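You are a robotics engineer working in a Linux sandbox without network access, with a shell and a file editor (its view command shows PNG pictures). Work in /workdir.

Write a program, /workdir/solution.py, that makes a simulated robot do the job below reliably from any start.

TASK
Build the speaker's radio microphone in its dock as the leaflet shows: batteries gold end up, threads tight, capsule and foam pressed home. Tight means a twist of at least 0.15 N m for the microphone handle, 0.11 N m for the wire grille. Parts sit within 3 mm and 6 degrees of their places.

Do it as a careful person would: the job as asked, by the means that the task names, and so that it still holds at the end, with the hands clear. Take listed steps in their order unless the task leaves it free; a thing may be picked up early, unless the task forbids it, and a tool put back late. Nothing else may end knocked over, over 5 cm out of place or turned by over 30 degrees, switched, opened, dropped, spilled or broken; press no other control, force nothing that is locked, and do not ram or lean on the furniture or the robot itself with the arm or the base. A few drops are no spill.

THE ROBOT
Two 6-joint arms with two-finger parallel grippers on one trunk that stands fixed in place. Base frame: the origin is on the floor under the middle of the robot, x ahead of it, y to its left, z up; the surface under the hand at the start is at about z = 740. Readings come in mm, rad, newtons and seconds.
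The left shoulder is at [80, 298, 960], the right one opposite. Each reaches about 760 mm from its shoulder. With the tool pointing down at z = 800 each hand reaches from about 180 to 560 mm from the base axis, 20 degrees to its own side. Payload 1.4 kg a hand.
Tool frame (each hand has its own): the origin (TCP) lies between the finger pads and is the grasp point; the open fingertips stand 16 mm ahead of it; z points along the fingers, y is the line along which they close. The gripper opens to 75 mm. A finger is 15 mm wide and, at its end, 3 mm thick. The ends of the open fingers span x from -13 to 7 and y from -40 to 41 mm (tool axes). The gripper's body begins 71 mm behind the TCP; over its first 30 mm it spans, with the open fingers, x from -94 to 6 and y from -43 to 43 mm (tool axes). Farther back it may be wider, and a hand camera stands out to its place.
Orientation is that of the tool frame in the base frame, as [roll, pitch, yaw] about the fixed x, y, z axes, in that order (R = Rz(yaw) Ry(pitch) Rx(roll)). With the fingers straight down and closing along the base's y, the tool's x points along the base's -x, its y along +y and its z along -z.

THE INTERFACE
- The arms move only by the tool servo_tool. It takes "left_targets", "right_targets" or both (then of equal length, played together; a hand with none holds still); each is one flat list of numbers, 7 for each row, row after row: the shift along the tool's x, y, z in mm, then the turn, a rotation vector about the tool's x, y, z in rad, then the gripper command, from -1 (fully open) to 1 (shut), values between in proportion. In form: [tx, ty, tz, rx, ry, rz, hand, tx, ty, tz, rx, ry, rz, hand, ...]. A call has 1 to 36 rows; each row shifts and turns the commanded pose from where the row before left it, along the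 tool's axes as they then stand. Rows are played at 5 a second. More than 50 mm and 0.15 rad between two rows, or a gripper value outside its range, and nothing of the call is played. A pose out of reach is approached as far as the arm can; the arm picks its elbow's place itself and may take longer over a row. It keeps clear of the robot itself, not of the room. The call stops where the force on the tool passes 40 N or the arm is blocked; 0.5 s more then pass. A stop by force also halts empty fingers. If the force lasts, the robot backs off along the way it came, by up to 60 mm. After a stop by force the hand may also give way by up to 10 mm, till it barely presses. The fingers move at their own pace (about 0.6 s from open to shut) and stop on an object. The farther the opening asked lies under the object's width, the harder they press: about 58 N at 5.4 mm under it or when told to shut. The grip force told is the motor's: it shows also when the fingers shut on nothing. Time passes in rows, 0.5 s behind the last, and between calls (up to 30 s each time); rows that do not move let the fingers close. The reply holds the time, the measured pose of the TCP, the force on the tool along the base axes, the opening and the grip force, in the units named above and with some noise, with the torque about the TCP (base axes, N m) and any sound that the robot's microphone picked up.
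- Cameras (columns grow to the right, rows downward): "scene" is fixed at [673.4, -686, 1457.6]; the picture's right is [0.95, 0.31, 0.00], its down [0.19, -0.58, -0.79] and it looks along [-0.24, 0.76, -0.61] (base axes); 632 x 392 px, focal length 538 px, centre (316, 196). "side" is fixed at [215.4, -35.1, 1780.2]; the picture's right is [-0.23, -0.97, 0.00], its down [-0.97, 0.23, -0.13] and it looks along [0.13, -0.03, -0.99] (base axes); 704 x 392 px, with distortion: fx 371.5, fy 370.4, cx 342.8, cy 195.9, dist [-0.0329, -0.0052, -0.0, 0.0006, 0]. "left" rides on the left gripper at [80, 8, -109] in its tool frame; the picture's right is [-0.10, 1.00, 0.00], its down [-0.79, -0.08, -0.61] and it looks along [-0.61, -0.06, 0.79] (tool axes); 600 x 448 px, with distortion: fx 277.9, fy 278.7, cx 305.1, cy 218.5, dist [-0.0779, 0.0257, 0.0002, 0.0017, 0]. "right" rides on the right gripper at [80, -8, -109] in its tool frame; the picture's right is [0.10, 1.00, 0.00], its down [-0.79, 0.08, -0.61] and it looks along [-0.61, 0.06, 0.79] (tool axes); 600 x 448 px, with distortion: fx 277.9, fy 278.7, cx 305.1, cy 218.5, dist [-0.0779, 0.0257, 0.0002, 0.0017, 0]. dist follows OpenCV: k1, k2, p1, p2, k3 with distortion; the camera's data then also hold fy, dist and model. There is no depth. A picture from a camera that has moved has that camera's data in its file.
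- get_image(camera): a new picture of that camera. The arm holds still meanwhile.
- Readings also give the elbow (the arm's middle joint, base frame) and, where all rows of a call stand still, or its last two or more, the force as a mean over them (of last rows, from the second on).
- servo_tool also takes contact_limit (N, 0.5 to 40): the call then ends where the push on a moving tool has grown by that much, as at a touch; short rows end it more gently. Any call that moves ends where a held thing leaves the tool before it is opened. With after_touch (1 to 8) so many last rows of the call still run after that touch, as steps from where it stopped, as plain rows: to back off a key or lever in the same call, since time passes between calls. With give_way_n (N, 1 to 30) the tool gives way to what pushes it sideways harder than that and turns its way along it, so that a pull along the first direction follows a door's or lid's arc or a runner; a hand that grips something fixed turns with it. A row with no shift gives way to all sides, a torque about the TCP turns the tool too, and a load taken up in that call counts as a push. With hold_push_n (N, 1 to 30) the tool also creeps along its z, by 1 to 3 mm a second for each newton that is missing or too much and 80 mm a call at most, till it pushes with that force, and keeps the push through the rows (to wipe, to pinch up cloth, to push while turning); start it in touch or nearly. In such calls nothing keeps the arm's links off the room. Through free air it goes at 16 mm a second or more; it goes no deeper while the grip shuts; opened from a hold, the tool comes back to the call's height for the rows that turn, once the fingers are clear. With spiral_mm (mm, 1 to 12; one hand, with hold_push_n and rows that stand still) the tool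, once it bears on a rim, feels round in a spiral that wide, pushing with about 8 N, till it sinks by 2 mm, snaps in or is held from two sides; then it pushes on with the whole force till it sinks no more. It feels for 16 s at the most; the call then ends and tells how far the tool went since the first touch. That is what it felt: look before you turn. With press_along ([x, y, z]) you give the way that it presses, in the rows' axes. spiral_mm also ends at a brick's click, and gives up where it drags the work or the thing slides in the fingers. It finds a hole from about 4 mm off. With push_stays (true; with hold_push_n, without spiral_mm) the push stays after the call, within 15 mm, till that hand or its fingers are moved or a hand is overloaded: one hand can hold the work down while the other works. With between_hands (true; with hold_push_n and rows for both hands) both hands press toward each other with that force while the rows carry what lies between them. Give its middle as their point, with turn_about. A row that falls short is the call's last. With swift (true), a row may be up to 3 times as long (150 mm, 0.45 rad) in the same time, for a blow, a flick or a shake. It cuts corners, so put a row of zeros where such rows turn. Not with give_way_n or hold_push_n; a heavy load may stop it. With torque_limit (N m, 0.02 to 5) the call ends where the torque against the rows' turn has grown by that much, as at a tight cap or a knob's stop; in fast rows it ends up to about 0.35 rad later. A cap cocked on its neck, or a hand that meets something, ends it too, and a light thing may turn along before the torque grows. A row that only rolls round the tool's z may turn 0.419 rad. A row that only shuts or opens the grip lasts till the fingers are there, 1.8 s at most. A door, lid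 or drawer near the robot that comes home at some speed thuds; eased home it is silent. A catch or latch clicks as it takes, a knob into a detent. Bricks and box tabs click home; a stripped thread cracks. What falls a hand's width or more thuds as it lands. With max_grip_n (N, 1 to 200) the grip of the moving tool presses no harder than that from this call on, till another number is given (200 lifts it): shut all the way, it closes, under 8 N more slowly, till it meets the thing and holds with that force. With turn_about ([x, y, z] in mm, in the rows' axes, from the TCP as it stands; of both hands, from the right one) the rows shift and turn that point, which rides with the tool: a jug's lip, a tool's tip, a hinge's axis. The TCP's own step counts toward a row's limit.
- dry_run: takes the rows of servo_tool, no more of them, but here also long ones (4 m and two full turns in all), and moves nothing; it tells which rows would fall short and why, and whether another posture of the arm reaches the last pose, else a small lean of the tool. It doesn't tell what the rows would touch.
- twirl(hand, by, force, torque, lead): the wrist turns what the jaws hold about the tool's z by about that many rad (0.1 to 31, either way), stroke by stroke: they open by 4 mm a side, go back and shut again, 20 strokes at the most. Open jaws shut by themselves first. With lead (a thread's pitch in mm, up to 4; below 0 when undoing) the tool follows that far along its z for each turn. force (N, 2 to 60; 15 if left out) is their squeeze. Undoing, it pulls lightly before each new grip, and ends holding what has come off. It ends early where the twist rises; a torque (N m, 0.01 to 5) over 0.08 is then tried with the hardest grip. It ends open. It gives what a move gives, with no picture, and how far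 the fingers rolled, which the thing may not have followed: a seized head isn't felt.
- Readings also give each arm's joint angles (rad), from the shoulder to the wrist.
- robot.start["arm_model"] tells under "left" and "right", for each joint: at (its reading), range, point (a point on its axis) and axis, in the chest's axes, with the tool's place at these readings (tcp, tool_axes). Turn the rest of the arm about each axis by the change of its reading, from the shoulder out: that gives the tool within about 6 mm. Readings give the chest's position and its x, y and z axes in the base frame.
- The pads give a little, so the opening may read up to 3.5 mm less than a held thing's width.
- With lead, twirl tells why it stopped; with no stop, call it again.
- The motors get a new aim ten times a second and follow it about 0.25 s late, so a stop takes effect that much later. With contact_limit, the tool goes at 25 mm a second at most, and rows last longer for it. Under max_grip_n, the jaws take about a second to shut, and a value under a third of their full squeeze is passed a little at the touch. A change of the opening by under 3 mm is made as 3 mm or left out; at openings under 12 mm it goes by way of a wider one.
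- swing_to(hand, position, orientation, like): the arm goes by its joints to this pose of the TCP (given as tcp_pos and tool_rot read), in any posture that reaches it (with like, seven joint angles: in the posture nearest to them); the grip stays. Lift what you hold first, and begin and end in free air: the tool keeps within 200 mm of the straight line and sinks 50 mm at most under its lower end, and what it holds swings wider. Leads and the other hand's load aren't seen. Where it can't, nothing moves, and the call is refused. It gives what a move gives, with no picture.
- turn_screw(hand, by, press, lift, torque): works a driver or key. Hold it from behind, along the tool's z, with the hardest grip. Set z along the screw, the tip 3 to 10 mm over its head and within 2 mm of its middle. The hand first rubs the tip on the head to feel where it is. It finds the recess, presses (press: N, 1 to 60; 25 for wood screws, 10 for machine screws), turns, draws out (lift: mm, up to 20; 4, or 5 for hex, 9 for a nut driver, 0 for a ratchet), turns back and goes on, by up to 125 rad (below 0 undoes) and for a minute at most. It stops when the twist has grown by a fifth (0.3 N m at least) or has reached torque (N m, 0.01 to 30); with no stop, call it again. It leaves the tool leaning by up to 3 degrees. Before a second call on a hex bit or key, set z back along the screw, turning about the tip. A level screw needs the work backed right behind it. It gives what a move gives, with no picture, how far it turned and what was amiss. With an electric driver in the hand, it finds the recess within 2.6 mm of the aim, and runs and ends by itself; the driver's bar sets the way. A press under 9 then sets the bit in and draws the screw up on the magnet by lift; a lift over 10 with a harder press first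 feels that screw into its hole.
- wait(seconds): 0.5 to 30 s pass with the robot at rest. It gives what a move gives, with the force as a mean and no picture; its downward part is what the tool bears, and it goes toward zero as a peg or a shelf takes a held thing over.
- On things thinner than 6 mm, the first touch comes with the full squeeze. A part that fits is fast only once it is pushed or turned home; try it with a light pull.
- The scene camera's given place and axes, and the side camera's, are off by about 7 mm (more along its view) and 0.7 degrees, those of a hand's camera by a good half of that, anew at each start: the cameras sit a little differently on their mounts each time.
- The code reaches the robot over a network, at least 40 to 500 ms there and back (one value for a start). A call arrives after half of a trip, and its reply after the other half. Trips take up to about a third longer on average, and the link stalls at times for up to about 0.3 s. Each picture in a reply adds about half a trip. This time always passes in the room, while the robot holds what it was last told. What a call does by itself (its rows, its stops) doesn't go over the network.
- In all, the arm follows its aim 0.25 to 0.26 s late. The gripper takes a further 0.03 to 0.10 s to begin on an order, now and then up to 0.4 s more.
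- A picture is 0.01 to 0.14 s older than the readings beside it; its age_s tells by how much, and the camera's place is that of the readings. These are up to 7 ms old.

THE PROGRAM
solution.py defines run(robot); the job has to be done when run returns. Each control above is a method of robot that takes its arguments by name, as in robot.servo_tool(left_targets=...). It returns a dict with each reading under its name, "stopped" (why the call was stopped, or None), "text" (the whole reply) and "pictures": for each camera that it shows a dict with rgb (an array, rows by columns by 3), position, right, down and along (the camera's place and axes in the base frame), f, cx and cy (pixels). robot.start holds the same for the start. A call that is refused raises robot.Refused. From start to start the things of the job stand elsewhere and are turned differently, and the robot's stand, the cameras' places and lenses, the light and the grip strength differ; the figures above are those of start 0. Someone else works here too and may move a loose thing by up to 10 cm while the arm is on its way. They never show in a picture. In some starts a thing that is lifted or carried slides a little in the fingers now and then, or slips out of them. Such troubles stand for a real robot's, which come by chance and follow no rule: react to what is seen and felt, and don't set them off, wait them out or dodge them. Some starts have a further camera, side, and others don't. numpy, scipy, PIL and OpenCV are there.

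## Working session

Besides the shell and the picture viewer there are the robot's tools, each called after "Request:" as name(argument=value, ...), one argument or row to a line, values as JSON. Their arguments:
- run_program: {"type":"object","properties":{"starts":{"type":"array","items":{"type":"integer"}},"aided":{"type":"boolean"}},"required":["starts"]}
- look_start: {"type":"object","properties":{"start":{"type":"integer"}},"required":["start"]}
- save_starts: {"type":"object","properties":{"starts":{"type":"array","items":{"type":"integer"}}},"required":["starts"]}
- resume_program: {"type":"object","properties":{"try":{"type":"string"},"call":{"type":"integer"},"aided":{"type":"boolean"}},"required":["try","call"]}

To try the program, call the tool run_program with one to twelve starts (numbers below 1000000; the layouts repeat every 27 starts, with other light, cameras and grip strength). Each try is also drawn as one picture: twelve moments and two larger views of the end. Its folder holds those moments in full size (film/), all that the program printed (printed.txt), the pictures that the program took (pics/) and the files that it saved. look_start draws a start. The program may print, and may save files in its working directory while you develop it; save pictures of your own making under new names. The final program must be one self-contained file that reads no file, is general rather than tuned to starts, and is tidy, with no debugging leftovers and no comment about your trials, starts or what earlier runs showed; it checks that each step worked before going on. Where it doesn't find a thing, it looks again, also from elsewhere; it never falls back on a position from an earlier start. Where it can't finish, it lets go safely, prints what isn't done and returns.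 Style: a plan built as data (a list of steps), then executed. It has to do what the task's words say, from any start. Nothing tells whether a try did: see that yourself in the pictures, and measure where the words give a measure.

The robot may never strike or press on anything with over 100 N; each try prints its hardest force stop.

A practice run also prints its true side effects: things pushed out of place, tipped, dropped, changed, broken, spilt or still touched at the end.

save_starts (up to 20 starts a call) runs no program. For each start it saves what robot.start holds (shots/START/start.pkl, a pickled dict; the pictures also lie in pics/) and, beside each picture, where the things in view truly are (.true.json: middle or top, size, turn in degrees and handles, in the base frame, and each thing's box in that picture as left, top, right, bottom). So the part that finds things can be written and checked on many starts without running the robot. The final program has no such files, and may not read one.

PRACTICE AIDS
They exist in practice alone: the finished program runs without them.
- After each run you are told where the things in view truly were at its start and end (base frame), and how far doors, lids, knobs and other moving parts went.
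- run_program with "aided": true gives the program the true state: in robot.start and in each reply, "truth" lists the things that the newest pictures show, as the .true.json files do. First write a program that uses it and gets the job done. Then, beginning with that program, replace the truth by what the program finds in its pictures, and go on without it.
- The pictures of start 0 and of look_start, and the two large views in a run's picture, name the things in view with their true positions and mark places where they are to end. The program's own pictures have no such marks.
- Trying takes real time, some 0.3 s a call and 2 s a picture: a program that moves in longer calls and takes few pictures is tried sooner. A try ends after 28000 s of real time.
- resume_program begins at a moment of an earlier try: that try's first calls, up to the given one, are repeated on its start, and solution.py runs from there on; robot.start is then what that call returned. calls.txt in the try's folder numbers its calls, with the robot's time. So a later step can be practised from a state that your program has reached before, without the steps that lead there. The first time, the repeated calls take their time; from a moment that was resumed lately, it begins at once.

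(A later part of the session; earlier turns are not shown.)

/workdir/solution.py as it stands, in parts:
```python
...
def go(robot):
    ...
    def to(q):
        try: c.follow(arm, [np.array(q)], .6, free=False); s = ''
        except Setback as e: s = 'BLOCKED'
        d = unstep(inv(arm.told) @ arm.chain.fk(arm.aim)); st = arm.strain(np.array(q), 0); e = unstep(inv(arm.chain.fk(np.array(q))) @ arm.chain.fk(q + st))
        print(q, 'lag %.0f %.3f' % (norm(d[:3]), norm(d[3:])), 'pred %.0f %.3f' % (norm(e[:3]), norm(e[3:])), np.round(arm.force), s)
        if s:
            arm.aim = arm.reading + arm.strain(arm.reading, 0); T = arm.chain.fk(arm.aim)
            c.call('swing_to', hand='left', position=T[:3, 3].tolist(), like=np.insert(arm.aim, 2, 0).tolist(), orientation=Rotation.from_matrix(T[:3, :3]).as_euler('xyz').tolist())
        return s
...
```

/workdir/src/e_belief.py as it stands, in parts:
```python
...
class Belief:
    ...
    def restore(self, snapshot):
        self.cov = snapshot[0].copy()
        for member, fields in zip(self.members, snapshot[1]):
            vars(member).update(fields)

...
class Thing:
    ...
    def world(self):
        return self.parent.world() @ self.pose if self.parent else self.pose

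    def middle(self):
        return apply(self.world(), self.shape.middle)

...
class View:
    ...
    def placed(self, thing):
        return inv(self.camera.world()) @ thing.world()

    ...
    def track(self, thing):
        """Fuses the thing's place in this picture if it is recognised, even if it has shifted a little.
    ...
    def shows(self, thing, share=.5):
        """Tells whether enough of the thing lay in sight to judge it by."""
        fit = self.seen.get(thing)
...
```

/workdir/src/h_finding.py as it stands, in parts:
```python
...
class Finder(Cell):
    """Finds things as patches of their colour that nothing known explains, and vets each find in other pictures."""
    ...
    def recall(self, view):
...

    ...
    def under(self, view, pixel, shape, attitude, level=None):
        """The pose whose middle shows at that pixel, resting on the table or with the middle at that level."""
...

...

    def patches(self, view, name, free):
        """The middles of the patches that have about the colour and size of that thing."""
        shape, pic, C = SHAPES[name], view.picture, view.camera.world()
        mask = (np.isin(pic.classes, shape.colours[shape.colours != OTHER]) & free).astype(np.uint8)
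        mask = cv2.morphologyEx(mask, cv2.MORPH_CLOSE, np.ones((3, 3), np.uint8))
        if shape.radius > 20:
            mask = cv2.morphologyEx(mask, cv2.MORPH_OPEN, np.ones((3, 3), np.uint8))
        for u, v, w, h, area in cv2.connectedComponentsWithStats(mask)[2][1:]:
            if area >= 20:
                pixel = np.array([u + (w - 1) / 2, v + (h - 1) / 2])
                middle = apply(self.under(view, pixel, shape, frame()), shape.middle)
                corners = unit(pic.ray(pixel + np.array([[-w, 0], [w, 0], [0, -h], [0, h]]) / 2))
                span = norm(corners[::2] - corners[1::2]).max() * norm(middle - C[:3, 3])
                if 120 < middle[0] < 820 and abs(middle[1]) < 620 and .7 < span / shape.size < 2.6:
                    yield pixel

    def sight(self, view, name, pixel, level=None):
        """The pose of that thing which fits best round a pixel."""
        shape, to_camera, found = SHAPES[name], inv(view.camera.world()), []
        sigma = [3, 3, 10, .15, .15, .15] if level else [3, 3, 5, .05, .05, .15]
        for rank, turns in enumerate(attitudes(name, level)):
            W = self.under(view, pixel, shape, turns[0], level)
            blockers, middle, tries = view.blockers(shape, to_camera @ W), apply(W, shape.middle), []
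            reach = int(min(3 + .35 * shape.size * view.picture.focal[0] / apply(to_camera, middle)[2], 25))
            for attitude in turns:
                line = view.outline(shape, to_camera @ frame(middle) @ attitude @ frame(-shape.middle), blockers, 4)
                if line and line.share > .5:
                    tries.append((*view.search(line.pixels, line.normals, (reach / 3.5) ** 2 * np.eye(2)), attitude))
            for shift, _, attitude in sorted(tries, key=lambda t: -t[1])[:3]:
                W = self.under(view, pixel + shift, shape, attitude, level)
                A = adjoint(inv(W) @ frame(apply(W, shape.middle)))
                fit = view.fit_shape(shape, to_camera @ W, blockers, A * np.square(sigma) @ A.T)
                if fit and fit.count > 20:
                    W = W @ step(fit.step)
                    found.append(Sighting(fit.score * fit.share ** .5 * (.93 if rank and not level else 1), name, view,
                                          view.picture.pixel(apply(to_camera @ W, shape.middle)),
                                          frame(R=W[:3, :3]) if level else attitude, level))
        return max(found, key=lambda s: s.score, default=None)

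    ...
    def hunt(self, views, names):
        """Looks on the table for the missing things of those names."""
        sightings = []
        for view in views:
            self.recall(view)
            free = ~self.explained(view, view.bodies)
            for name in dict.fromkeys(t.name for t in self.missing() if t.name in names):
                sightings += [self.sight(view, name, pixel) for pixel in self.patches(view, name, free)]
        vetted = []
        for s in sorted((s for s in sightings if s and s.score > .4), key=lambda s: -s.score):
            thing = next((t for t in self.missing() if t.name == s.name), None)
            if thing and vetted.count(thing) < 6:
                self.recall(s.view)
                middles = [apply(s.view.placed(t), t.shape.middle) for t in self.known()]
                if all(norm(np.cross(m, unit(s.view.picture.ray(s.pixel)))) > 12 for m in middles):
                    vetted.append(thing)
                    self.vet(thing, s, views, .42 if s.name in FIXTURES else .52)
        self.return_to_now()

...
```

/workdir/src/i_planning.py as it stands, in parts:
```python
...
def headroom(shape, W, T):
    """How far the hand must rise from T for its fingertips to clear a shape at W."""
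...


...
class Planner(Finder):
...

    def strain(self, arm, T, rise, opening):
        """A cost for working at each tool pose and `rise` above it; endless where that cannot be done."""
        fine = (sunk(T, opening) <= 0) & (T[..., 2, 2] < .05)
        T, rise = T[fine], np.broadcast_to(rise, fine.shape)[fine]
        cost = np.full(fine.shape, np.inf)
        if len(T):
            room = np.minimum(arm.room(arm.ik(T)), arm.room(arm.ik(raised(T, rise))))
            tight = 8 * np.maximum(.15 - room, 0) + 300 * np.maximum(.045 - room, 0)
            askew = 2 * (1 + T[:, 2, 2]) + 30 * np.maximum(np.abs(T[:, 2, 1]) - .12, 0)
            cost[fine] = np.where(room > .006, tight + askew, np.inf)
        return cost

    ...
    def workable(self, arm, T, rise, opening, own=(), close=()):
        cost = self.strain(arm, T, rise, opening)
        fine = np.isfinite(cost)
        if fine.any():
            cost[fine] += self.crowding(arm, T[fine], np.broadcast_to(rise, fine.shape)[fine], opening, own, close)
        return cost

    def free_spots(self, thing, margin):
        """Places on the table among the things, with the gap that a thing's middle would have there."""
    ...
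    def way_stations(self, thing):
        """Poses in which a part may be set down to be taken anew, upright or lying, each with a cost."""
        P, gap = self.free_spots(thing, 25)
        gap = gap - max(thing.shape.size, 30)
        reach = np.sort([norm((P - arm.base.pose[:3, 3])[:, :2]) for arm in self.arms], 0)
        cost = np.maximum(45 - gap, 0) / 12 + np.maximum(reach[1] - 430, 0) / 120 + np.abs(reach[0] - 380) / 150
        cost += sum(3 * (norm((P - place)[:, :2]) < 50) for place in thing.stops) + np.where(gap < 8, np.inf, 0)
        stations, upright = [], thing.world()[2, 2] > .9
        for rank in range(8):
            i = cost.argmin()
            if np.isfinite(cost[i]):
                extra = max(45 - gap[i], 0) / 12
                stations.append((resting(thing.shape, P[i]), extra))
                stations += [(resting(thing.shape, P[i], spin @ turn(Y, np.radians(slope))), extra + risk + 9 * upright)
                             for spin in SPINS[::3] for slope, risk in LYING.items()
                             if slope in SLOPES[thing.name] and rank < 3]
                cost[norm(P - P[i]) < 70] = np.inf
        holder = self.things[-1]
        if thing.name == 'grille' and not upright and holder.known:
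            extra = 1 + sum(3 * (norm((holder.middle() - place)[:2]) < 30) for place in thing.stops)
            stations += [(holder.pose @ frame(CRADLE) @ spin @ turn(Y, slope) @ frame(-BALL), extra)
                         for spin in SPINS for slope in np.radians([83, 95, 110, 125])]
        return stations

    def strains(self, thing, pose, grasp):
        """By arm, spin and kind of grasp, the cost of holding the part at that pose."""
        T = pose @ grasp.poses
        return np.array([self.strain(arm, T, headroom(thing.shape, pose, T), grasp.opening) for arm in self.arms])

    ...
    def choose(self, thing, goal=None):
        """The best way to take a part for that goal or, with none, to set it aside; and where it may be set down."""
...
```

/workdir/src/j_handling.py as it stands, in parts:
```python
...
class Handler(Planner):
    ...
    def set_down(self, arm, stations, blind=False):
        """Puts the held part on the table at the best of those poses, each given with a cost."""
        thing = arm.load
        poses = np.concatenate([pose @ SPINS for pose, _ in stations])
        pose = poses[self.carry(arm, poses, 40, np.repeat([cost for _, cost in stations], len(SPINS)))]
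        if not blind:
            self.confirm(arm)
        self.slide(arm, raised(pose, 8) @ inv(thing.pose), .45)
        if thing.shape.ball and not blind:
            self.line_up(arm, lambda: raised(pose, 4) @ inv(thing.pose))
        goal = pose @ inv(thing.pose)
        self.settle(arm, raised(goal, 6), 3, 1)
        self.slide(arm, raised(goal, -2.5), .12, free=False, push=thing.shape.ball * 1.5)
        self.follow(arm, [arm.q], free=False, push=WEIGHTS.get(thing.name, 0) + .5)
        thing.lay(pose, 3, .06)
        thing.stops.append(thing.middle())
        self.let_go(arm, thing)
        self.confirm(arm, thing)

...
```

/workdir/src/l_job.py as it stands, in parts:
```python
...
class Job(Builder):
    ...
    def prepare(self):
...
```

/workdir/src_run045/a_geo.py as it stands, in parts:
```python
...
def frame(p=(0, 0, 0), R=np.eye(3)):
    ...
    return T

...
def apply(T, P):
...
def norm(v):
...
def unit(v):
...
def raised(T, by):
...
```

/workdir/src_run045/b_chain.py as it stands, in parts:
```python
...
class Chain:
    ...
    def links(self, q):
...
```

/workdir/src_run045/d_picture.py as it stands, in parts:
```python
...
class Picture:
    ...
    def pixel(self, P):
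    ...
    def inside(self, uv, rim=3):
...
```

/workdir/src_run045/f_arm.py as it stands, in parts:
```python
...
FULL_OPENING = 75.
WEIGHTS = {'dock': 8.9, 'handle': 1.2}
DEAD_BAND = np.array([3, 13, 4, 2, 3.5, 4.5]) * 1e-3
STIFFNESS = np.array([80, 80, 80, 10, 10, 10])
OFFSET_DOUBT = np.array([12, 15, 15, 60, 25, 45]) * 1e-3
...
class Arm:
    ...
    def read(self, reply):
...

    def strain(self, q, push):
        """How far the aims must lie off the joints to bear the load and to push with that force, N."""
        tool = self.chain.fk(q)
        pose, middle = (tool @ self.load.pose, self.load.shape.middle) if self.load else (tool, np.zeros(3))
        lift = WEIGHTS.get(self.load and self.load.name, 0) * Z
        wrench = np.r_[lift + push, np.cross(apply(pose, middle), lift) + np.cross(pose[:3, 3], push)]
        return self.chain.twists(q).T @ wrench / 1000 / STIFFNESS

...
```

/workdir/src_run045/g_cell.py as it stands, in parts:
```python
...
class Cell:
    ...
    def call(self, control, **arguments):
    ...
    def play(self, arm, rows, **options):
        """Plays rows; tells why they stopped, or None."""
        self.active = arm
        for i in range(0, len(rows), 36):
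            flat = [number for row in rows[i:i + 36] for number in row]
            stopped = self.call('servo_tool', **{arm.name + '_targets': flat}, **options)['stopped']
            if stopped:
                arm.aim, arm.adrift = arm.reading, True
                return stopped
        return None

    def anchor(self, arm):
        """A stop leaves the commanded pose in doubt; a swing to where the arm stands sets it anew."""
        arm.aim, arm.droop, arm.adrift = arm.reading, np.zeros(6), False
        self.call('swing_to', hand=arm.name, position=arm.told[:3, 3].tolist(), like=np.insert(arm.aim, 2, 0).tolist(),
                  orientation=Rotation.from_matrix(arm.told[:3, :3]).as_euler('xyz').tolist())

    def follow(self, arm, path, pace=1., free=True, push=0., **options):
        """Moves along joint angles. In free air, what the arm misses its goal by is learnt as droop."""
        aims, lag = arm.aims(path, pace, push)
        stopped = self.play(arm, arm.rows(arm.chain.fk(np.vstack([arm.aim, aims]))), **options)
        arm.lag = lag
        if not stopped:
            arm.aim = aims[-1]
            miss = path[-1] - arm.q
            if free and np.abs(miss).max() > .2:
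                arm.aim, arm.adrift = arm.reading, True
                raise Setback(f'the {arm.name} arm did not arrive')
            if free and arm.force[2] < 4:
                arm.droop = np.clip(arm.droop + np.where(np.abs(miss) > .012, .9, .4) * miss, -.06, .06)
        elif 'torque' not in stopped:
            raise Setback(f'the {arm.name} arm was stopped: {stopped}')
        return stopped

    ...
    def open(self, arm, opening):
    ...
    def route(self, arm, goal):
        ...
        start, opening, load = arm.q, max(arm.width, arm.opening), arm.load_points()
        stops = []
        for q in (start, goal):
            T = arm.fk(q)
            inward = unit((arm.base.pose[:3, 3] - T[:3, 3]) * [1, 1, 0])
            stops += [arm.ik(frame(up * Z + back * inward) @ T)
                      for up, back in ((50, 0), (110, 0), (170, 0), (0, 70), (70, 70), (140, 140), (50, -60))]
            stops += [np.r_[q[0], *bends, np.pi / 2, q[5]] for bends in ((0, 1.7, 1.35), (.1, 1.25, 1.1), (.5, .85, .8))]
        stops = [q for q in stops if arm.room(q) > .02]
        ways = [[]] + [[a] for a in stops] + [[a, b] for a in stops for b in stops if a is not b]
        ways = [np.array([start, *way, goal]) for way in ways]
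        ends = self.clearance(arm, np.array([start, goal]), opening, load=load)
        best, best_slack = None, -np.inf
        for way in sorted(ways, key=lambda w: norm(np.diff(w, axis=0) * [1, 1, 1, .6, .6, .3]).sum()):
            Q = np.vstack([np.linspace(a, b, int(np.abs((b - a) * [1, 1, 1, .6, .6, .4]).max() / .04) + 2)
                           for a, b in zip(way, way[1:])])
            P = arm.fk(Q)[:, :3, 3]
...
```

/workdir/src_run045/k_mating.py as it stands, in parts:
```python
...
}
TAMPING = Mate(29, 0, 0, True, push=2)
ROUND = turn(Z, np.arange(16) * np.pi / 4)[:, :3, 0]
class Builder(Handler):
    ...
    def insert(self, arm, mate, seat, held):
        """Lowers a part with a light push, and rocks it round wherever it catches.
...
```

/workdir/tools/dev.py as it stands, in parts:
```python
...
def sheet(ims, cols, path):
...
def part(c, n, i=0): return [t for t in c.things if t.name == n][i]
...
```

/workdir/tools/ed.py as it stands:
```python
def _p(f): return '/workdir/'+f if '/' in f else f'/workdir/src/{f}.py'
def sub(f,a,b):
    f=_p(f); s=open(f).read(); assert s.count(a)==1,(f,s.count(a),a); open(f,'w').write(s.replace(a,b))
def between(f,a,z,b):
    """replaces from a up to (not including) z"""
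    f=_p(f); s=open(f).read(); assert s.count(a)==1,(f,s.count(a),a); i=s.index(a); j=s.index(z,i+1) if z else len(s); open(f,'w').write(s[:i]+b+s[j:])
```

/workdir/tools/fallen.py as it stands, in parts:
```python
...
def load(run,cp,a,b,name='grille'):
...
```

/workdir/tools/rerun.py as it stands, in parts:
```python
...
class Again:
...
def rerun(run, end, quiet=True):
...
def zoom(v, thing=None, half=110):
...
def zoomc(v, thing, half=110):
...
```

Request:
resume_program(
  try="045_start11",
  call=35,
  aided=true,
)

```text
start 11: the program ran to its end; ended at 85 s after 1 calls; force stops 0; side effects: rm dock is still touched; picture: runs/046_start11/film.png
truly, at the start (base frame, mm): microphone dock middle [527.0, 61.0, 755.0], turned 102.0 degrees; battery barrel middle [471.0, 237.0, 778.0], turned 107.0 degrees; slim battery middle [313.0, 234.0, 765.0], turned 42.0 degrees; slim battery middle [312.0, 175.0, 765.0], turned -11.0 degrees; six-sided ring middle [492.0, 329.0, 744.0], turned -27.0 degrees; channel ring middle [575.0, -56.0, 744.0], turned -11.0 degrees; microphone handle middle [354.0, 59.0, 760.0], turned -26.0 degrees; microphone capsule middle [638.0, -224.0, 751.0], turned -116.0 degrees; wire grille middle [480.0, -125.0, 766.0], turned 127.0 degrees; foam windscreen middle [615.0, -132.0, 763.0], turned -90.0 degrees; folded blue t-shirt middle [389.0, -437.0, 769.0], turned -89.0 degrees; folded blue t-shirt middle [385.0, -435.0, 749.0], turned -91.0 degrees; cell holder middle [398.0, 213.0, 753.0], turned -90.0 degrees; pizza box inner wall middle [426.0, 468.0, 741.0], turned to 0.0 degrees (shut 90.0, open 0.0); pizza box wall top middle [426.0, 496.0, 741.0], turned to -0.0 degrees (shut 90.0, open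 0.0); pizza box left front ear middle [315.0, 524.0, 741.0], turned to -0.0 degrees (shut 90.0, open 0.0)
truly, at the end (base frame, mm): microphone dock middle [483.0, 170.0, 936.0], turned 14.0 degrees; battery barrel middle [471.0, 237.0, 778.0], turned 107.0 degrees; slim battery middle [313.0, 234.0, 765.0], turned 42.0 degrees; slim battery middle [312.0, 175.0, 765.0], turned -11.0 degrees; six-sided ring middle [492.0, 329.0, 744.0], turned -27.0 degrees; channel ring middle [575.0, -56.0, 744.0], turned -11.0 degrees; microphone handle middle [354.0, 59.0, 760.0], turned -26.0 degrees; microphone capsule middle [638.0, -224.0, 751.0], turned -116.0 degrees; wire grille middle [480.0, -125.0, 766.0], turned 127.0 degrees; foam windscreen middle [615.0, -132.0, 763.0], turned -90.0 degrees; cell holder middle [398.0, 213.0, 753.0], turned -90.0 degrees; folded blue t-shirt middle [389.0, -437.0, 769.0], turned -89.0 degrees; folded blue t-shirt middle [385.0, -435.0, 749.0], turned -91.0 degrees; leaflet middle [775.0, 138.0, 873.0], turned -87.0 degrees; capsule holder middle [398.0, -72.0, 748.0], turned -90.0 degrees; pizza box inner wall middle [426.0, 468.0, 741.0], turned to 0.0 degrees (shut 90.0, open 0.0)
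truly, parts that move: pizza box inner wall turns from 90 (shut) to 0 (open) degrees: 0 at the start, 0 to 0 on the way, 0 at the end; pizza box wall top turns from 90 (shut) to 0 (open) degrees: -0 at the start, -0 to -0 on the way, -0 at the end; pizza box left front ear turns from 90 (shut) to 0 (open) degrees: -0 at the start, -0 to -0 on the way, -0 at the end; pizza box front wall turns from 90 (shut) to 0 (open) degrees: -0 at the start, -0 to -0 on the way, -0 at the end; pizza box left side turns from 90 (shut) to 0 (open) degrees: 0 at the start, 0 to 0 on the way, 0 at the end
dock
Traceback Traceback (most recent call last):
  File "<string>", line 50, in run
  File "solution.py", line 15, in go
    to([.3, .7, 1., 1.3, 1.57, 0])
    ~~^^^^^^^^^^^^^^^^^^^^^^^^^^^^
  File "solution.py", line 9, in to
    d = unstep(inv(arm.told) @ arm.chain.fk(arm.aim)); st = arm.strain(np.array(q), 0); e = unstep(inv(arm.chain.fk(np.array(q))) @ arm.chain.fk(q + st))
                                                            ~~~~~~~~~~^^^^^^^^^^^^^^^^
  File "/workdir/src_run045/f_arm.py", line 144, in strain
    wrench = np.r_[lift + push, np.cross(apply(pose, middle), lift) + np.cross(pose[:3, 3], push)]
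                                                                      ~~~~~~~~^^^^^^^^^^^^^^^^^^^
    raise ValueError("At least one array has zero dimension")
ValueError: At least one array has zero dimension
```

```bash
cd /workdir && grep -v checkpoint runs/045_start29/out.txt | cut -c1-175 | sed -n '9,100p'
```

```text
  [49] l w74.5 dock:0.68/554/1.0 est [376.7 380.  754.9] t0.1 y-103 | [387.0, 369.0, 755.0] t0 y77.0 z[740.0, 770.0]
STEP barrel
  pick barrel left cost 1.2 opening 56 direct True
  [51] l w56.6 barrel:0.77/220/1.0 est [569.1 270.5 778.4] t0.1 y156 | [578.0, 260.0, 778.0] t0 y-24.0 z[740.0, 817.0]
  [54] l w56.6 barrel:0.81/277/1.0 est [569.1 270.5 778.4] t0.1 y156 | [578.0, 260.0, 778.0] t0 y-24.0 z[740.0, 817.0]
  [62] l w31.9 barrel:0.23/225/0.8 est [568.  268.8 827.4] t0.6 y156 | [577.0, 259.0, 793.0] t3 y-24.0 z[754.0, 833.0]
Setback: the barrel is not where it should be.
  [69] l w31.9 barrel:0.23/228/0.8 est [562.1 326.8 814.6] t0.7 y15 | [572.0, 315.0, 781.0] t3 y-166.0 z[741.0, 821.0]
Setback: the barrel is not where it should be.
  [81] l w51.8 barrel:0.00/156/0.8 est [563.3 325.  778.4] t0.0 y15 | [594.0, 241.0, 758.0] t90 y-166.0 z[740.0, 776.0]
Setback: the barrel is not where it should be.
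  [82] review at [array([563.3, 325. , 778.4])]
  [88] survey: 3 views, missing []
STEP barrel
  pick barrel left cost 21.2 opening 56 direct False
  [90] l w56.0 barrel:0.76/166/1.0 est [585.9 251.  757.9] t89.8 y14 | [594.0, 241.0, 758.0] t90 y-166.0 z[740.0, 776.0]
  [93] l w56.0 barrel:0.60/213/1.0 est [585.8 251.  757.9] t89.8 y14 | [594.0, 241.0, 758.0] t90 y-166.0 z[740.0, 776.0]
  [102] l w35.0 barrel:0.79/166/0.8 est [585.1 250.9 796.4] t89.7 y14 | [593.0, 241.0, 797.0] t90 y-166.0 z[777.0, 816.0]
  [107] l w35.0 barrel:0.70/167/0.8 est [539.2  47.6 800.3] t94.2 y135 | [547.0, 37.0, 801.0] t94 y-45.0 z[780.0, 822.0]
  [114] l w52.1 barrel:0.69/177/1.0 est [543.7  45.7 758. ] t89.9 y135 | [553.0, 34.0, 758.0] t90 y-46.0 z[739.0, 777.0]
  pick barrel right cost 24.0 opening 56 direct False
  [117] r w56.0 barrel:0.56/247/1.0 est [543.5  46.1 757.8] t90.0 y135 | [553.0, 34.0, 758.0] t90 y-46.0 z[739.0, 777.0]
  [122] r w56.0 barrel:0.54/254/1.0 est [543.5  46.1 757.8] t90.0 y135 | [553.0, 34.0, 758.0] t90 y-46.0 z[739.0, 777.0]
  [125] r w35.3 barrel:0.63/258/0.9 est [542.   46.1 798. ] t90.6 y135 | [551.0, 35.0, 798.0] t90 y-46.0 z[779.0, 817.0]
  [128] r w35.3 barrel:0.53/236/0.9 est [ 491.9 -202.1  800.8] t90.3 y-1 | [500.0, -212.0, 801.0] t90 y179.0 z[782.0, 819.0]
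  [135] r w52.1 barrel:0.62/248/1.0 est [ 491.6 -202.2  758. ] t90.0 y-0 | [499.0, -213.0, 758.0] t90 y180.0 z[740.0, 776.0]
  pick barrel right cost 23.7 opening 56 direct False
  [137] r w56.3 barrel:0.74/245/1.0 est [ 491.1 -202.2  757.9] t90.0 y0 | [499.0, -213.0, 758.0] t90 y180.0 z[740.0, 776.0]
  [140] r w56.3 barrel:0.66/300/1.0 est [ 491.  -202.2  757.8] t90.0 y0 | [499.0, -213.0, 758.0] t90 y180.0 z[740.0, 776.0]
  [143] r w35.0 barrel:0.78/269/0.9 est [ 489.3 -202.5  797.2] t90.5 y-0 | [498.0, -213.0, 797.0] t90 y180.0 z[779.0, 816.0]
  [145] r w35.0 barrel:0.75/264/0.9 est [ 551.8 -201.5  799.1] t90.3 y0 | [560.0, -213.0, 800.0] t90 y180.0 z[781.0, 818.0]
  [152] r w52.1 barrel:0.68/245/1.0 est [ 552.3 -203.5  758. ] t89.9 y-0 | [561.0, -214.0, 758.0] t90 y180.0 z[740.0, 776.0]
  pick barrel right cost 24.5 opening 56 direct False
  [155] r w56.0 barrel:0.63/281/1.0 est [ 552.4 -203.3  757.8] t89.9 y-0 | [561.0, -214.0, 758.0] t90 y180.0 z[740.0, 776.0]
  [158] r w56.0 barrel:0.52/287/1.0 est [ 552.5 -203.3  757.9] t89.9 y0 | [561.0, -214.0, 758.0] t90 y180.0 z[740.0, 776.0]
  [162] r w35.0 barrel:0.54/275/1.0 est [ 553.5 -205.   797.4] t90.5 y0 | [561.0, -214.0, 798.0] t90 y180.0 z[779.0, 816.0]
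  [165] r w35.0 barrel:0.59/275/1.0 est [491.8  24.1 800.6] t90.4 y-180 | [502.0, 12.0, 802.0] t90 y0.0 z[783.0, 820.0]
  [172] r w52.1 barrel:0.59/308/1.0 est [491.5  24.9 758. ] t90.0 y180 | [501.0, 14.0, 758.0] t90 y-1.0 z[740.0, 776.0]
  pick barrel left cost 10.8 opening 56 direct False
  [178] l w56.0 barrel:0.00/266/1.0 est [491.5  24.9 758. ] t90.0 y180 | [598.0, 25.0, 758.0] t90 y16.0 z[733.0, 783.0]
Setback: the barrel is not where it should be.
  [179] review at [array([491.5,  24.9, 758. ])]
  [185] survey: 3 views, missing []
STEP barrel
  pick barrel left cost 29.2 opening 56 direct False
  [187] l w55.7 barrel:0.61/291/1.0 est [589.   36.5 757.9] t89.8 y16 | [598.0, 25.0, 758.0] t90 y16.0 z[733.0, 783.0]
  [190] l w55.7 barrel:0.57/306/1.0 est [589.6  36.3 757.7] t89.6 y16 | [598.0, 25.0, 758.0] t90 y16.0 z[733.0, 783.0]
  [194] l w35.0 barrel:0.67/295/1.0 est [587.7  37.7 793.3] t90.2 y16 | [596.0, 26.0, 794.0] t90 y16.0 z[769.0, 818.0]
   [196] stopped: stopped in row 30 (left hand): the held thing left the tool; the commanded pose is now the measured one
Setback: the left arm was stopped: stopped in row 30 (left hand): the held thing left the tool; the commanded pose is now the measured one.
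  [198] review at [array([575. , 364.7, 760. ])]
  [205] survey: 3 views, missing []
STEP barrel
  [207] l w0.0 barrel:0.71/240/1.0 est [594.8 392.8 778.4] t179.9 y-36 | [579.0, 165.0, 1030.0] t79 y76.0 z[1000.0, 1061.0]
Setback: the barrel had to be pushed clear.
  [211] review at [array([588.3, 383.3, 760. ])]
  [217] survey: 3 views, missing []
STEP barrel
  pick barrel left cost 24.5 opening 56 direct False
  [219] l w56.0 barrel:0.66/137/1.0 est [599.3 368.3 778.3] t179.9 y-26 | [609.0, 356.0, 779.0] t180 y153.0 z[740.0, 817.0]
  [224] l w56.0 barrel:0.59/209/1.0 est [599.1 368.2 778.3] t179.9 y-26 | [609.0, 356.0, 779.0] t180 y153.0 z[740.0, 817.0]
  [228] l w35.0 barrel:0.69/213/1.0 est [598.3 369.  846.3] t179.0 y-27 | [608.0, 356.0, 846.0] t179 y153.0 z[807.0, 885.0]
  [231] l w35.0 barrel:0.70/214/1.0 est [562.2 386.2 798. ] t90.3 y-180 | [572.0, 372.0, 799.0] t90 y0.0 z[780.0, 817.0]
  [238] l w52.1 barrel:0.60/265/1.0 est [563.8 384.  758. ] t90.0 y-180 | [574.0, 374.0, 758.0] t90 y0.0 z[740.0, 777.0]
  pick barrel left cost 21.6 opening 56 direct False
  [240] l w56.0 barrel:0.70/257/1.0 est [564.  385.4 758. ] t90.0 y-180 | [574.0, 374.0, 758.0] t90 y0.0 z[740.0, 777.0]
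  [244] l w56.0 barrel:0.66/319/1.0 est [564.  385.7 758. ] t90.0 y-180 | [574.0, 374.0, 758.0] t90 y0.0 z[740.0, 777.0]
  [247] l w35.0 barrel:0.66/288/0.9 est [565.5 385.1 802.5] t90.4 y179 | [575.0, 373.0, 802.0] t90 y-1.0 z[783.0, 821.0]
  [250] l w35.0 barrel:0.67/290/0.9 est [504.3  85.6 796. ] t87.5 y-44 | [513.0, 74.0, 795.0] t86 y135.0 z[775.0, 816.0]
  [257] l w52.1 barrel:0.60/262/1.0 est [501.4  82.1 758. ] t90.2 y-45 | [510.0, 71.0, 758.0] t90 y135.0 z[740.0, 776.0]
  pick barrel left cost 10.7 opening 56 direct False
  [259] l w56.0 barrel:0.74/295/1.0 est [501.3  81.9 757.8] t90.1 y-45 | [510.0, 71.0, 758.0] t90 y135.0 z[740.0, 776.0]
  [263] l w56.0 barrel:0.62/274/1.0 est [501.3  81.8 757.7] t90.1 y-45 | [510.0, 71.0, 758.0] t90 y135.0 z[740.0, 776.0]
  [266] l w35.0 barrel:0.69/273/1.0 est [500.7  81.9 801.9] t89.5 y-45 | [510.0, 71.0, 802.0] t90 y135.0 z[783.0, 821.0]
  [269] l w35.0 barrel:0.66/285/1.0 est [562.9 323.4 816.4] t3.8 y166 | [572.0, 310.0, 816.0] t4 y-16.0 z[776.0, 856.0]
  [275] l w52.1 barrel:0.65/211/1.0 est [563.6 326.7 778.4] t0.1 y164 | [573.0, 315.0, 778.0] t0 y-16.0 z[740.0, 817.0]
  pick barrel left cost 1.0 opening 56 direct True
  [277] l w56.0 barrel:0.81/221/1.0 est [563.5 326.6 778.4] t0.0 y164 | [573.0, 315.0, 778.0] t0 y-16.0 z[740.0, 817.0]
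  [280] l w56.0 barrel:0.77/286/1.0 est [563.5 326.6 778.4] t0.1 y164 | [573.0, 315.0, 778.0] t0 y-16.0 z[740.0, 817.0]
  [284] l w35.0 barrel:0.72/266/0.9 est [562.7 326.6 827.8] t0.3 y164 | [572.0, 315.0, 828.0] t0 y-16.0 z[789.0, 867.0]
  [286] l w35.0 barrel:0.80/269/0.9 dock:0.64/419/0.8 est [378.  382.3 826. ] t0.1 y-103 | [388.0, 371.0, 826.0] t0 y78.0 z[787.0, 864.0]
  insert barrel tip [ 0.  -0.3 37.8] slant 1
  [290] l w35.0 barrel:0.78/268/0.9 dock:0.61/404/0.7 est [376.5 380.9 812.8] t0.4 y-103 | [386.0, 369.0, 813.0] t0 y78.0 z[774.0, 851.0]
  inserted after 7 calls at [-0.1  0.3 -0.5]
  [297] l w50.1 barrel:0.72/221/1.0 est [376.7 381.  787.7] t0.2 y-102 | [386.0, 369.0, 788.0] t0 y78.0 z[749.0, 826.0]
STEP battery
  pick battery left cost 1.2 opening 33 direct True
  [299] l w33.0 battery:0.79/83/1.0 est [558.2 151.  765.1] t0.2 y-0 | [567.0, 140.0, 765.0] t0 y146.0 z[740.0, 790.0]
  [303] l w33.0 battery:0.76/104/1.0 est [558.2 151.  765.1] t0.2 y-0 | [567.0, 140.0, 765.0] t0 y146.0 z[740.0, 790.0]
  [308] l w13.4 battery:0.75/69/0.7 est [556.5 151.2 799.7] t0.7 y-1 | [566.0, 140.0, 800.0] t1 y146.0 z[775.0, 825.0]
  [311] l w13.4 battery:0.74/72/0.7 dock:0.65/348/0.8 est [380.1 388.  870.4] t0.6 y152 | [390.0, 377.0, 870.0] t1 y-61.0 z[845.0, 896.0]
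  insert battery tip [ 2.5  2.4 28.2] slant 7
```

```bash
cd /workdir && sed -i 's/arm.strain(np.array(q), 0)/arm.strain(np.array(q), 0 * Z)/; s/arm.strain(arm.reading, 0)/arm.strain(arm.reading, 0 * Z)/' solution.py
```

```text
(no output)
```

Request:
resume_program(
  try="045_start11",
  call=35,
  aided=true,
)

```text
start 11: the program ran to its end; ended at 111 s after 16 calls; force stops 0; side effects: rm dock is still touched; picture: runs/047_start11/film.png
truly, at the start (base frame, mm): microphone dock middle [527.0, 61.0, 755.0], turned 102.0 degrees; battery barrel middle [471.0, 237.0, 778.0], turned 107.0 degrees; slim battery middle [313.0, 234.0, 765.0], turned 42.0 degrees; slim battery middle [312.0, 175.0, 765.0], turned -11.0 degrees; six-sided ring middle [492.0, 329.0, 744.0], turned -27.0 degrees; channel ring middle [575.0, -56.0, 744.0], turned -11.0 degrees; microphone handle middle [354.0, 59.0, 760.0], turned -26.0 degrees; microphone capsule middle [638.0, -224.0, 751.0], turned -116.0 degrees; wire grille middle [480.0, -125.0, 766.0], turned 127.0 degrees; foam windscreen middle [615.0, -132.0, 763.0], turned -90.0 degrees; folded blue t-shirt middle [389.0, -437.0, 769.0], turned -89.0 degrees; folded blue t-shirt middle [385.0, -435.0, 749.0], turned -91.0 degrees; cell holder middle [398.0, 213.0, 753.0], turned -90.0 degrees; pizza box inner wall middle [426.0, 468.0, 741.0], turned to 0.0 degrees (shut 90.0, open 0.0); pizza box wall top middle [426.0, 496.0, 741.0], turned to -0.0 degrees (shut 90.0, open 0.0); pizza box left front ear middle [315.0, 524.0, 741.0], turned to -0.0 degrees (shut 90.0, open 0.0)
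truly, at the end (base frame, mm): microphone dock middle [469.0, -119.0, 831.0], turned -22.0 degrees; battery barrel middle [471.0, 237.0, 778.0], turned 107.0 degrees; slim battery middle [313.0, 234.0, 765.0], turned 42.0 degrees; slim battery middle [312.0, 175.0, 765.0], turned -11.0 degrees; six-sided ring middle [492.0, 329.0, 744.0], turned -27.0 degrees; channel ring middle [575.0, -56.0, 744.0], turned -11.0 degrees; microphone handle middle [354.0, 59.0, 760.0], turned -26.0 degrees; microphone capsule middle [638.0, -224.0, 751.0], turned -116.0 degrees; wire grille middle [480.0, -125.0, 766.0], turned 127.0 degrees; foam windscreen middle [615.0, -132.0, 763.0], turned -90.0 degrees; capsule holder middle [398.0, -72.0, 748.0], turned -90.0 degrees; folded blue t-shirt middle [389.0, -437.0, 769.0], turned -89.0 degrees; folded blue t-shirt middle [385.0, -435.0, 749.0], turned -91.0 degrees; cell holder middle [398.0, 213.0, 753.0], turned -90.0 degrees; leaflet middle [775.0, 138.0, 873.0], turned -87.0 degrees
truly, parts that move: pizza box inner wall turns from 90 (shut) to 0 (open) degrees: 0 at the start, 0 to 0 on the way, 0 at the end; pizza box wall top turns from 90 (shut) to 0 (open) degrees: -0 at the start, -0 to -0 on the way, -0 at the end; pizza box left front ear turns from 90 (shut) to 0 (open) degrees: -0 at the start, -0 to -0 on the way, -0 at the end
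dock
[0.3, 0.7, 1.0, 1.3, 1.57, 0] lag 36 0.100 pred 27 0.072 [ 1. -1. -8.] 
[0.5, -0.2, 2.3, 0.6, 1.57, 0] lag 41 0.152 pred 36 0.132 [ 2. -1. -7.] 
[0.5, -0.2, 2.3, 0.2, 1.57, 0] lag 68 0.229 pred 69 0.234 [-0. -1. -8.] 
   [4] stopped: stopped in row 5 (left hand): the arm was blocked; the commanded pose is now the measured one
[0.5, -0.2, 2.3, -0.1, 1.57, 0] lag 0 0.000 pred 89 0.293 [-0. -0. -8.] BLOCKED
[0.6, 0.6, 1.3, 0.9, 1.57, 0] lag 40 0.123 pred 41 0.128 [-3.  2. -9.] 
[0.6, 0.6, 1.3, 0.7, 1.57, 0] lag 57 0.179 pred 59 0.184 [ 2. -1. -8.] 
[0.6, 0.6, 1.3, 0.55, 1.57, 0] lag 70 0.211 pred 73 0.223 [-1. -0. -8.] 
[0.6, 0.6, 1.3, 0.4, 1.57, 0] lag 85 0.257 pred 87 0.259 [ -3.   2. -10.] 
   [10] stopped: stopped in row 3 (left hand): the arm was blocked; the commanded pose is now the measured one
[0.6, 0.6, 1.3, 0.25, 1.57, 0] lag 0 0.000 pred 100 0.291 [ -0.   1. -11.] BLOCKED
[0.8, 1.0, 0.8, 1.2, 1.57, 0] lag 28 0.073 pred 33 0.078 [ -1.   2. -10.] 
[0.8, 1.0, 0.8, 1.0, 1.57, 0] lag 56 0.147 pred 49 0.136 [ -1.   1. -10.] 
[0.8, 1.0, 0.8, 0.85, 1.57, 0] lag 72 0.199 pred 63 0.178 [ 0. -0. -9.] 
   [15] stopped: stopped in row 6 (left hand): the arm was blocked; the commanded pose is now the measured one
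[0.8, 1.0, 0.8, 0.7, 1.57, 0] lag 0 0.000 pred 78 0.219 [  0.   0. -12.] BLOCKED
```

```bash
cd /workdir && cat > /tmp/b4.py <<'E'
exec(open('/workdir/tools/rerun.py').read())
PAL = np.array([(0, 0, 0), (120, 100, 70), (200, 200, 220), (255, 255, 0), (0, 200, 0), (150, 50, 0),(0,0,0)], np.uint8)
log = pickle.load(open('/workdir/runs/045_start19/log.pkl', 'rb'))[:140]; R = Again(log, 0, 139); c = Job(R); allv = []
vet = Finder.vet
def spy(s, thing, sg, views, *a):
    vet(s, thing, sg, views, *a)
    if thing.name == 'grille':
        s.recall(sg.view); print('vet', thing.name, '%.2f' % sg.score, len(views), apply(s.under(sg.view, sg.pixel, thing.shape, sg.attitude, sg.level), thing.shape.middle), thing.known, [round(float(v.seen[thing].score), 2) for v in views if v.shows(thing)])
Finder.vet = spy
cr = Finder.crossings
def spy2(s, views, thing): r = cr(s, views, thing); print('crossings', r, s.low, s.high); return r
Finder.crossings = spy2
look = Job.look
def spy3(s, arm): v = look(s, arm); allv.append(v); return v
Job.look = spy3
try: c.prepare()
except Stop: pass
g = part(c, 'grille'); off = c.dock.middle() - [529, -2, 755]; g.lay(frame(np.array([645, -41, 740]) + off * [1, 1, 0]), 3, .1); zs = []
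for v in allv[:24]:
    c.recall(v); P = apply(v.placed(g), g.shape.middle)
    if P[2] > 50 and v.picture.inside(v.picture.pixel(P), 10):
        v.track(g); v.image = cv2.resize((255 * (v.picture.rgb / 255.) ** .7).astype(np.uint8), None, fx=2, fy=2, interpolation=cv2.INTER_CUBIC); zs.append((norm(P), v, v.seen[g] and v.seen[g].score))
zs = sorted(zs, key=lambda z: z[0])[:8]; print([(round(z[0]), z[2] and round(float(z[2]), 2)) for z in zs]); ims = [[], []]
for _, v, _ in zs: c.recall(v); ims[0].append(cv2.resize(zoom(v, g, 70), (220, 220))); ims[1].append(cv2.resize(zoomc(v, g, 70), (220, 220)))
sheet(ims[0] + ims[1], 8, 'view/a.png')
E
rm -f view/a.png; SRC=src_run045 python3 /tmp/b4.py 2>&1 | cut -c1-220 | uniq | head -50
```

```text
vet grille 0.60 12 [403.8  -6.4 766. ] False [0.01, 0.02, 0.01, 0.01, 0.0]
vet grille 0.58 12 [641.4 468.  765.4] False [0.28, 0.64]
vet grille 0.57 12 [ 371.  -470.8  765.8] False [0.64, 0.31, 0.31]
vet grille 0.55 12 [ 278.  -521.4  766. ] False [0.5, 0.23, 0.25]
vet grille 0.54 12 [516.4  76.1 765.4] False [0.19, 0.17, 0.21, 0.17, 0.18, 0.39, 0.4, 0.59, 0.37]
vet grille 0.53 12 [404.4 -30.7 765.4] False [0.01, 0.05, 0.07]
vet grille 0.62 12 [ 341.4 -591.6  765.8] False [0.62, 0.17, 0.33]
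vet grille 0.59 12 [644.2 469.9 765.4] False [0.27, 0.62]
vet grille 0.47 12 [ 707.7 -147.4  766. ] False [0.4, 0.43, 0.42, 0.27, 0.37, 0.31, 0.42, 0.43]
vet grille 0.47 12 [ 753.7 -177.8  763.4] False [0.3, 0.39, 0.49, 0.33, 0.38, 0.38, 0.3]
vet grille 0.45 12 [ 258.2 -483.3  764.1] False [0.3, 0.29, 0.48]
vet grille 0.45 12 [ 391.2 -490.   764.1] False [0.35, 0.44, 0.42, 0.42]
crossings [array([627.2, 461.7, 756. ]), array([645.5, 465. , 750. ])] [ 322.7 -300. ] [637.5 378. ]
vet grille 0.55 3 [645.5 469.5 763.4] False [0.22, 0.17, 0.19]
vet grille 0.52 3 [634.  462.5 772. ] False [0.18, 0.17, 0.17]
vet grille 0.51 3 [632.9 458.9 772. ] False [0.19, 0.2, 0.22]
vet grille 0.48 3 [643.7 467.7 763.4] False [0.17, 0.13, 0.17]
crossings [array([639.4, 468.9, 747. ]), array([624.2, 463.4, 756. ]), array([658.3, 472.4, 747. ]), array([649.5, 477.3, 768. ])] [ 322.7 -300. ] [637.5 378. ]
vet grille 0.58 3 [642.4 470.4 763.4] False [0.18, 0.18, 0.17]
vet grille 0.54 3 [647.7 473.  763.7] False [0.21, 0.21, 0.19]
vet grille 0.61 3 [650.8 475.4 764.1] False [0.18, 0.17, 0.15]
vet grille 0.55 3 [651.6 474.1 763.7] False [0.19, 0.19, 0.18]
crossings [array([634.8, 467.9, 756. ]), array([648.6, 470.6, 747. ]), array([623.7, 461.9, 765. ]), array([655.5, 477.5, 762. ])] [ 322.7 -300. ] [637.5 378. ]
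vet grille 0.59 3 [639.  468.5 766. ] False [0.21, 0.15, 0.17]
vet grille 0.56 3 [639. 467. 771.] False [0.2, 0.21, 0.2]
vet grille 0.59 3 [638.8 464.2 772. ] False [0.19, 0.2, 0.15]
vet grille 0.52 3 [640.8 469.4 766. ] False [0.17, 0.17, 0.18]
[(422, 0.66), (437, 0.57), (449, 0.73), (452, 0.61), (497, 0.79), (500, 0.64), (512, 0.74), (521, 0.69)]
```

View /workdir/view/a.png

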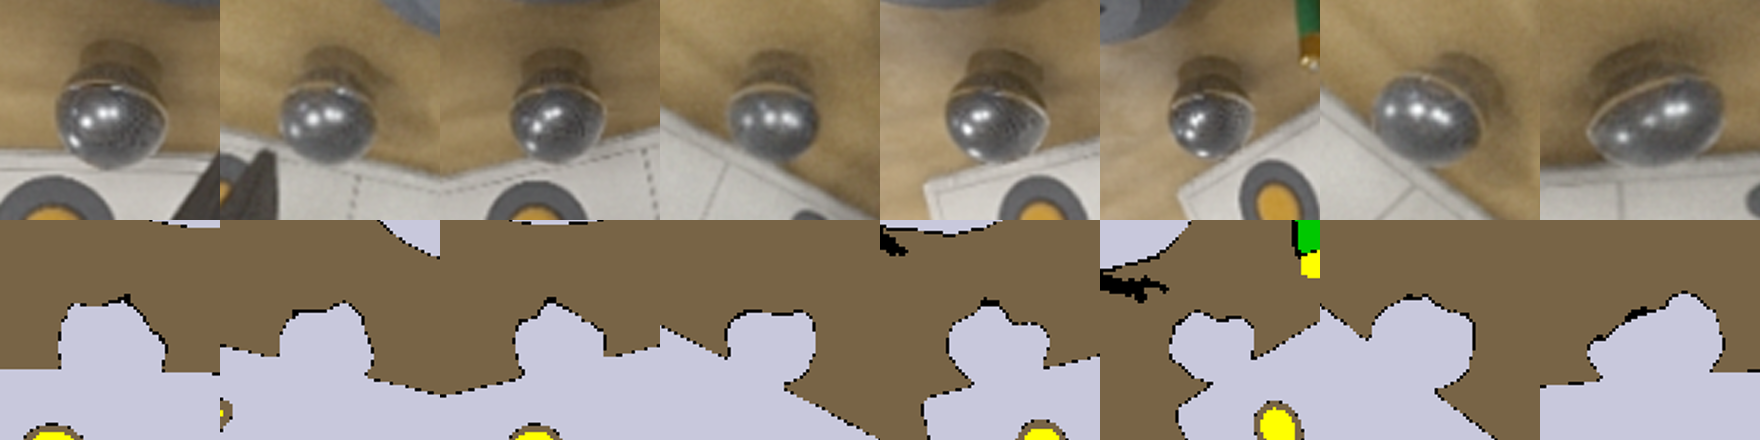

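```bash
cd /workdir && cat > /tmp/e2.py <<'E'
exec(open('tools/ed.py').read())
between('h_finding', "    def patches(self, view, name, free):", "    def sight(self, view", '''    def blobs(self, picture, shape, free):
        """The boxes round patches of a shape's colours. Grey runs into white paper, so its dark part counts apart too."""
        mask = np.isin(picture.classes, shape.colours[shape.colours != OTHER]) & free
        masks, light, square, boxes = [mask], picture.tones[..., 0], np.ones((3, 3), np.uint8), np.zeros((0, 4))
        if GREY in shape.colours and mask.any():
            masks.append(mask & (light < .7 * np.percentile(light[mask], 90)))
        for mask in masks:
            mask = cv2.morphologyEx(mask.astype(np.uint8), cv2.MORPH_CLOSE, square)
            if shape.radius > 20:
                mask = cv2.morphologyEx(mask, cv2.MORPH_OPEN, square)
            for *box, area in cv2.connectedComponentsWithStats(mask)[2][1:]:
                if area >= 20 and (np.abs(boxes - box).max(1) > max(box[2:]) / 4).all():
                    boxes = np.vstack([boxes, box])
        return boxes

    def patches(self, view, name, free):
        """The middles of the patches that have about the colour and size of that thing."""
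        shape, pic, eye = SHAPES[name], view.picture, view.camera.world()[:3, 3]
        for u, v, w, h in self.blobs(pic, shape, free):
            pixel = np.array([u + (w - 1) / 2, v + (h - 1) / 2])
            middle = apply(self.under(view, pixel, shape, frame()), shape.middle)
            corners = unit(pic.ray(pixel + np.array([[-w, 0], [w, 0], [0, -h], [0, h]]) / 2))
            span = norm(corners[::2] - corners[1::2]).max() * norm(middle - eye)
            if 120 < middle[0] < 820 and abs(middle[1]) < 620 and .7 < span / shape.size < 2.6:
                yield pixel

''')
sub('h_finding', "vetted.count(thing) < 6", "vetted.count(thing) < 10")
sub('f_arm', '''    def strain(self, q, push):''', '''    def sag(self, q, weight):
        """The angle by which the hand sinks under that weight, N."""
        L, P = self.chain.links(q), self.chain.points
        tcp = (L[5] @ self.chain.tool)[..., :3, 3]
        return weight * sum(norm((tcp - apply(L[i], P[i]))[..., :2]) / STIFFNESS[i] for i in (1, 2, 3)) / 1000

    def burden(self):
        return WEIGHTS.get(self.load.name, 0) if self.load else 0

    def halt(self):
        """After a stop the command stands where the arm stood, and the arm has since sunk under what it bears."""
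        self.aim, self.adrift = self.reading + self.strain(self.reading, 0 * Z) * (self.force[2] < -5), True

    def strain(self, q, push):''')
sub('f_arm', "lift = WEIGHTS.get(self.load and self.load.name, 0) * Z", "lift = self.burden() * Z")
sub('f_arm', "WEIGHTS = {'dock': 8.9, 'handle': 1.2}\n", "WEIGHTS = {'dock': 8.9, 'handle': 1.2}\nMOST_SAG = .18\n")
sub('g_cell', """                arm.aim, arm.adrift = arm.reading, True
                return stopped""", """                arm.halt()
                return stopped""")
sub('g_cell', """                arm.aim, arm.adrift = arm.reading, True
                raise Setback""", """                arm.halt()
                raise Setback""")
between('g_cell', "        arm.aim, arm.droop, arm.adrift = arm.reading, np.zeros(6), False", "    def follow(self", '''        arm.halt()
        T, arm.droop, arm.adrift = arm.chain.fk(arm.aim), np.zeros(6), False
        self.call('swing_to', hand=arm.name, position=T[:3, 3].tolist(), like=np.insert(arm.aim, 2, 0).tolist(),
                  orientation=Rotation.from_matrix(T[:3, :3]).as_euler('xyz').tolist())

''')
sub('g_cell', "stops = [q for q in stops if arm.room(q) > .02]", """most_sag = max(MOST_SAG, *arm.sag(np.array([start, goal]), arm.burden()))
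        stops = [q for q in stops if arm.room(q) > .02 and arm.sag(q, arm.burden()) <= most_sag]""")
sub('i_planning', '''    def strain(self, arm, T, rise, opening):
        """A cost for working at each tool pose and `rise` above it; endless where that cannot be done."""''', '''    def strain(self, arm, T, rise, opening, weight=0):
        """A cost for working at each tool pose and `rise` above it; endless where that cannot be done."""''')
sub('i_planning', '''            room = np.minimum(arm.room(arm.ik(T)), arm.room(arm.ik(raised(T, rise))))
''', '''            lifted = arm.ik(raised(T, rise))
            room = np.minimum(arm.room(arm.ik(T)), arm.room(lifted))
''')
sub('i_planning', '''            cost[fine] = np.where(room > .006, tight + askew, np.inf)''', '''            sagging = 200 * np.maximum(arm.sag(lifted, weight) - MOST_SAG, 0) if weight > 5 else 0
            cost[fine] = np.where(room > .006, tight + askew + sagging, np.inf)''')
sub('i_planning', '''        cost = self.strain(arm, T, rise, opening)
        fine''', '''        cost = self.strain(arm, T, rise, opening, WEIGHTS.get(own[0].name, 0) if len(own) == 1 else 0)
        fine''')
sub('i_planning', '''        T = pose @ grasp.poses
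        return np.array([self.strain(arm, T, headroom(thing.shape, pose, T), grasp.opening) for arm in self.arms])''', '''        T, weight = pose @ grasp.poses, WEIGHTS.get(thing.name, 0)
        return np.array([self.strain(arm, T, headroom(thing.shape, pose, T), grasp.opening, weight) for arm in self.arms])''')
sub('i_planning', "P, gap = self.free_spots(thing, 25)", "P, gap = self.free_spots(thing, max(thing.shape.radius, 25))")
sub('k_mating', "TAMPING = Mate(29, 0, 0, True, push=2)", "TAMPING = Mate(29, 5, 0, True, push=2)")
sub('j_handling', "push=WEIGHTS.get(thing.name, 0) + .5", "push=arm.burden() + .5")
sub('k_mating', "push=WEIGHTS.get(thing.name, 0) + .5", "push=arm.burden() + .5")
E
python3 /tmp/e2.py; cat > /tmp/b5.py <<'E'
exec(open('/workdir/tools/rerun.py').read())
log = pickle.load(open('/workdir/runs/045_start28/log.pkl', 'rb'))[:30]; R = Again(log, 26, 27); c = restore('/workdir/runs/045_start28/cp_26.pkl', R)
for t in c.things[1:]: t.pose = None
c.high[0] = 760
for r in (500, 560, 600, 630, 660, 690):
    c.dock.lay(frame([60 + r, -300, 740]), 1, .1); ch, _ = c.choose(c.dock, Goal(frame([400, -300, 740]), 40))
    if ch.arm: T = raised(c.dock.world() @ ch.grasp, 40); print(r, ch.arm.name, 'cost %.1f' % ch.cost, 'tilt %.0f' % np.degrees(np.arccos(-T[2, 2])), 'sag %.3f' % ch.arm.sag(ch.arm.ik(T), 8.9), ch.arm.ik(T).round(2).tolist())
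    else: print(r, None)
a = c.arms[0]
for q in ([0.5, -0.2, 2.3, 0.2, 1.57, 0], [0.5, -0.2, 2.3, -0.1, 1.57, 0], [0.6, 0.6, 1.3, 0.4, 1.57, 0], [0.8, 1.0, 0.8, 0.85, 1.57, 0], [0.8, 1.0, 0.8, 0.7, 1.57, 0], [0.33, 1.16, 0.84, 0.47, 1.95, 0.37]): print('%.3f' % a.sag(np.array(q), 8.9))
E
python3 /tmp/b5.py
```

```text
500 right cost 0.9 tilt 0 sag 0.121 [-0.09, 1.11, 0.8, 1.23, 1.57, 1.48]
560 right cost 1.5 tilt 15 sag 0.172 [-0.15, 1.22, 0.65, 1.17, 1.33, 1.96]
600 right cost 3.2 tilt 30 sag 0.174 [-0.0, 1.21, 0.64, 0.77, 1.57, -0.0]Traceback (most recent call last):
  File "/tmp/b5.py", line 6, in <module>
    c.dock.lay(frame([60 + r, -300, 740]), 1, .1); ch, _ = c.choose(c.dock, Goal(frame([400, -300, 740]), 40))
                                                           ~~~~~~~~^^^^^^^^^^^^^^^^^^^^^^^^^^^^^^^^^^^^^^^^^^^
  File "/workdir/src/i_planning.py", line 193, in choose
    stations = self.detours(thing, goal) if goal else self.way_stations(thing)
               ~~~~~~~~~~~~^^^^^^^^^^^^^
  File "/workdir/src/i_planning.py", line 161, in detours
    stations, grasp = self.way_stations(thing), grasps(thing.name, GRIPS[thing.name][0], 16)
                      ~~~~~~~~~~~~~~~~~^^^^^^^
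  File "/workdir/src/i_planning.py", line 122, in way_stations
    P, gap = self.free_spots(thing, max(thing.shape.radius, 25))
             ~~~~~~~~~~~~~~~^^^^^^^^^^^^^^^^^^^^^^^^^^^^^^^^^^^^
  File "/workdir/src/i_planning.py", line 118, in free_spots
    return P, np.min(gaps, 0)
              ~~~~~~^^^^^^^^^
    return _wrapreduction(a, np.minimum, 'min', axis, None, out,
                          keepdims=keepdims, initial=initial, where=where)
    return ufunc.reduce(obj, axis, dtype, out, **passkwargs)
           ~~~~~~~~~~~~^^^^^^^^^^^^^^^^^^^^^^^^^^^^^^^^^^^^^
ValueError: zero-size array to reduction operation minimum which has no identity
```

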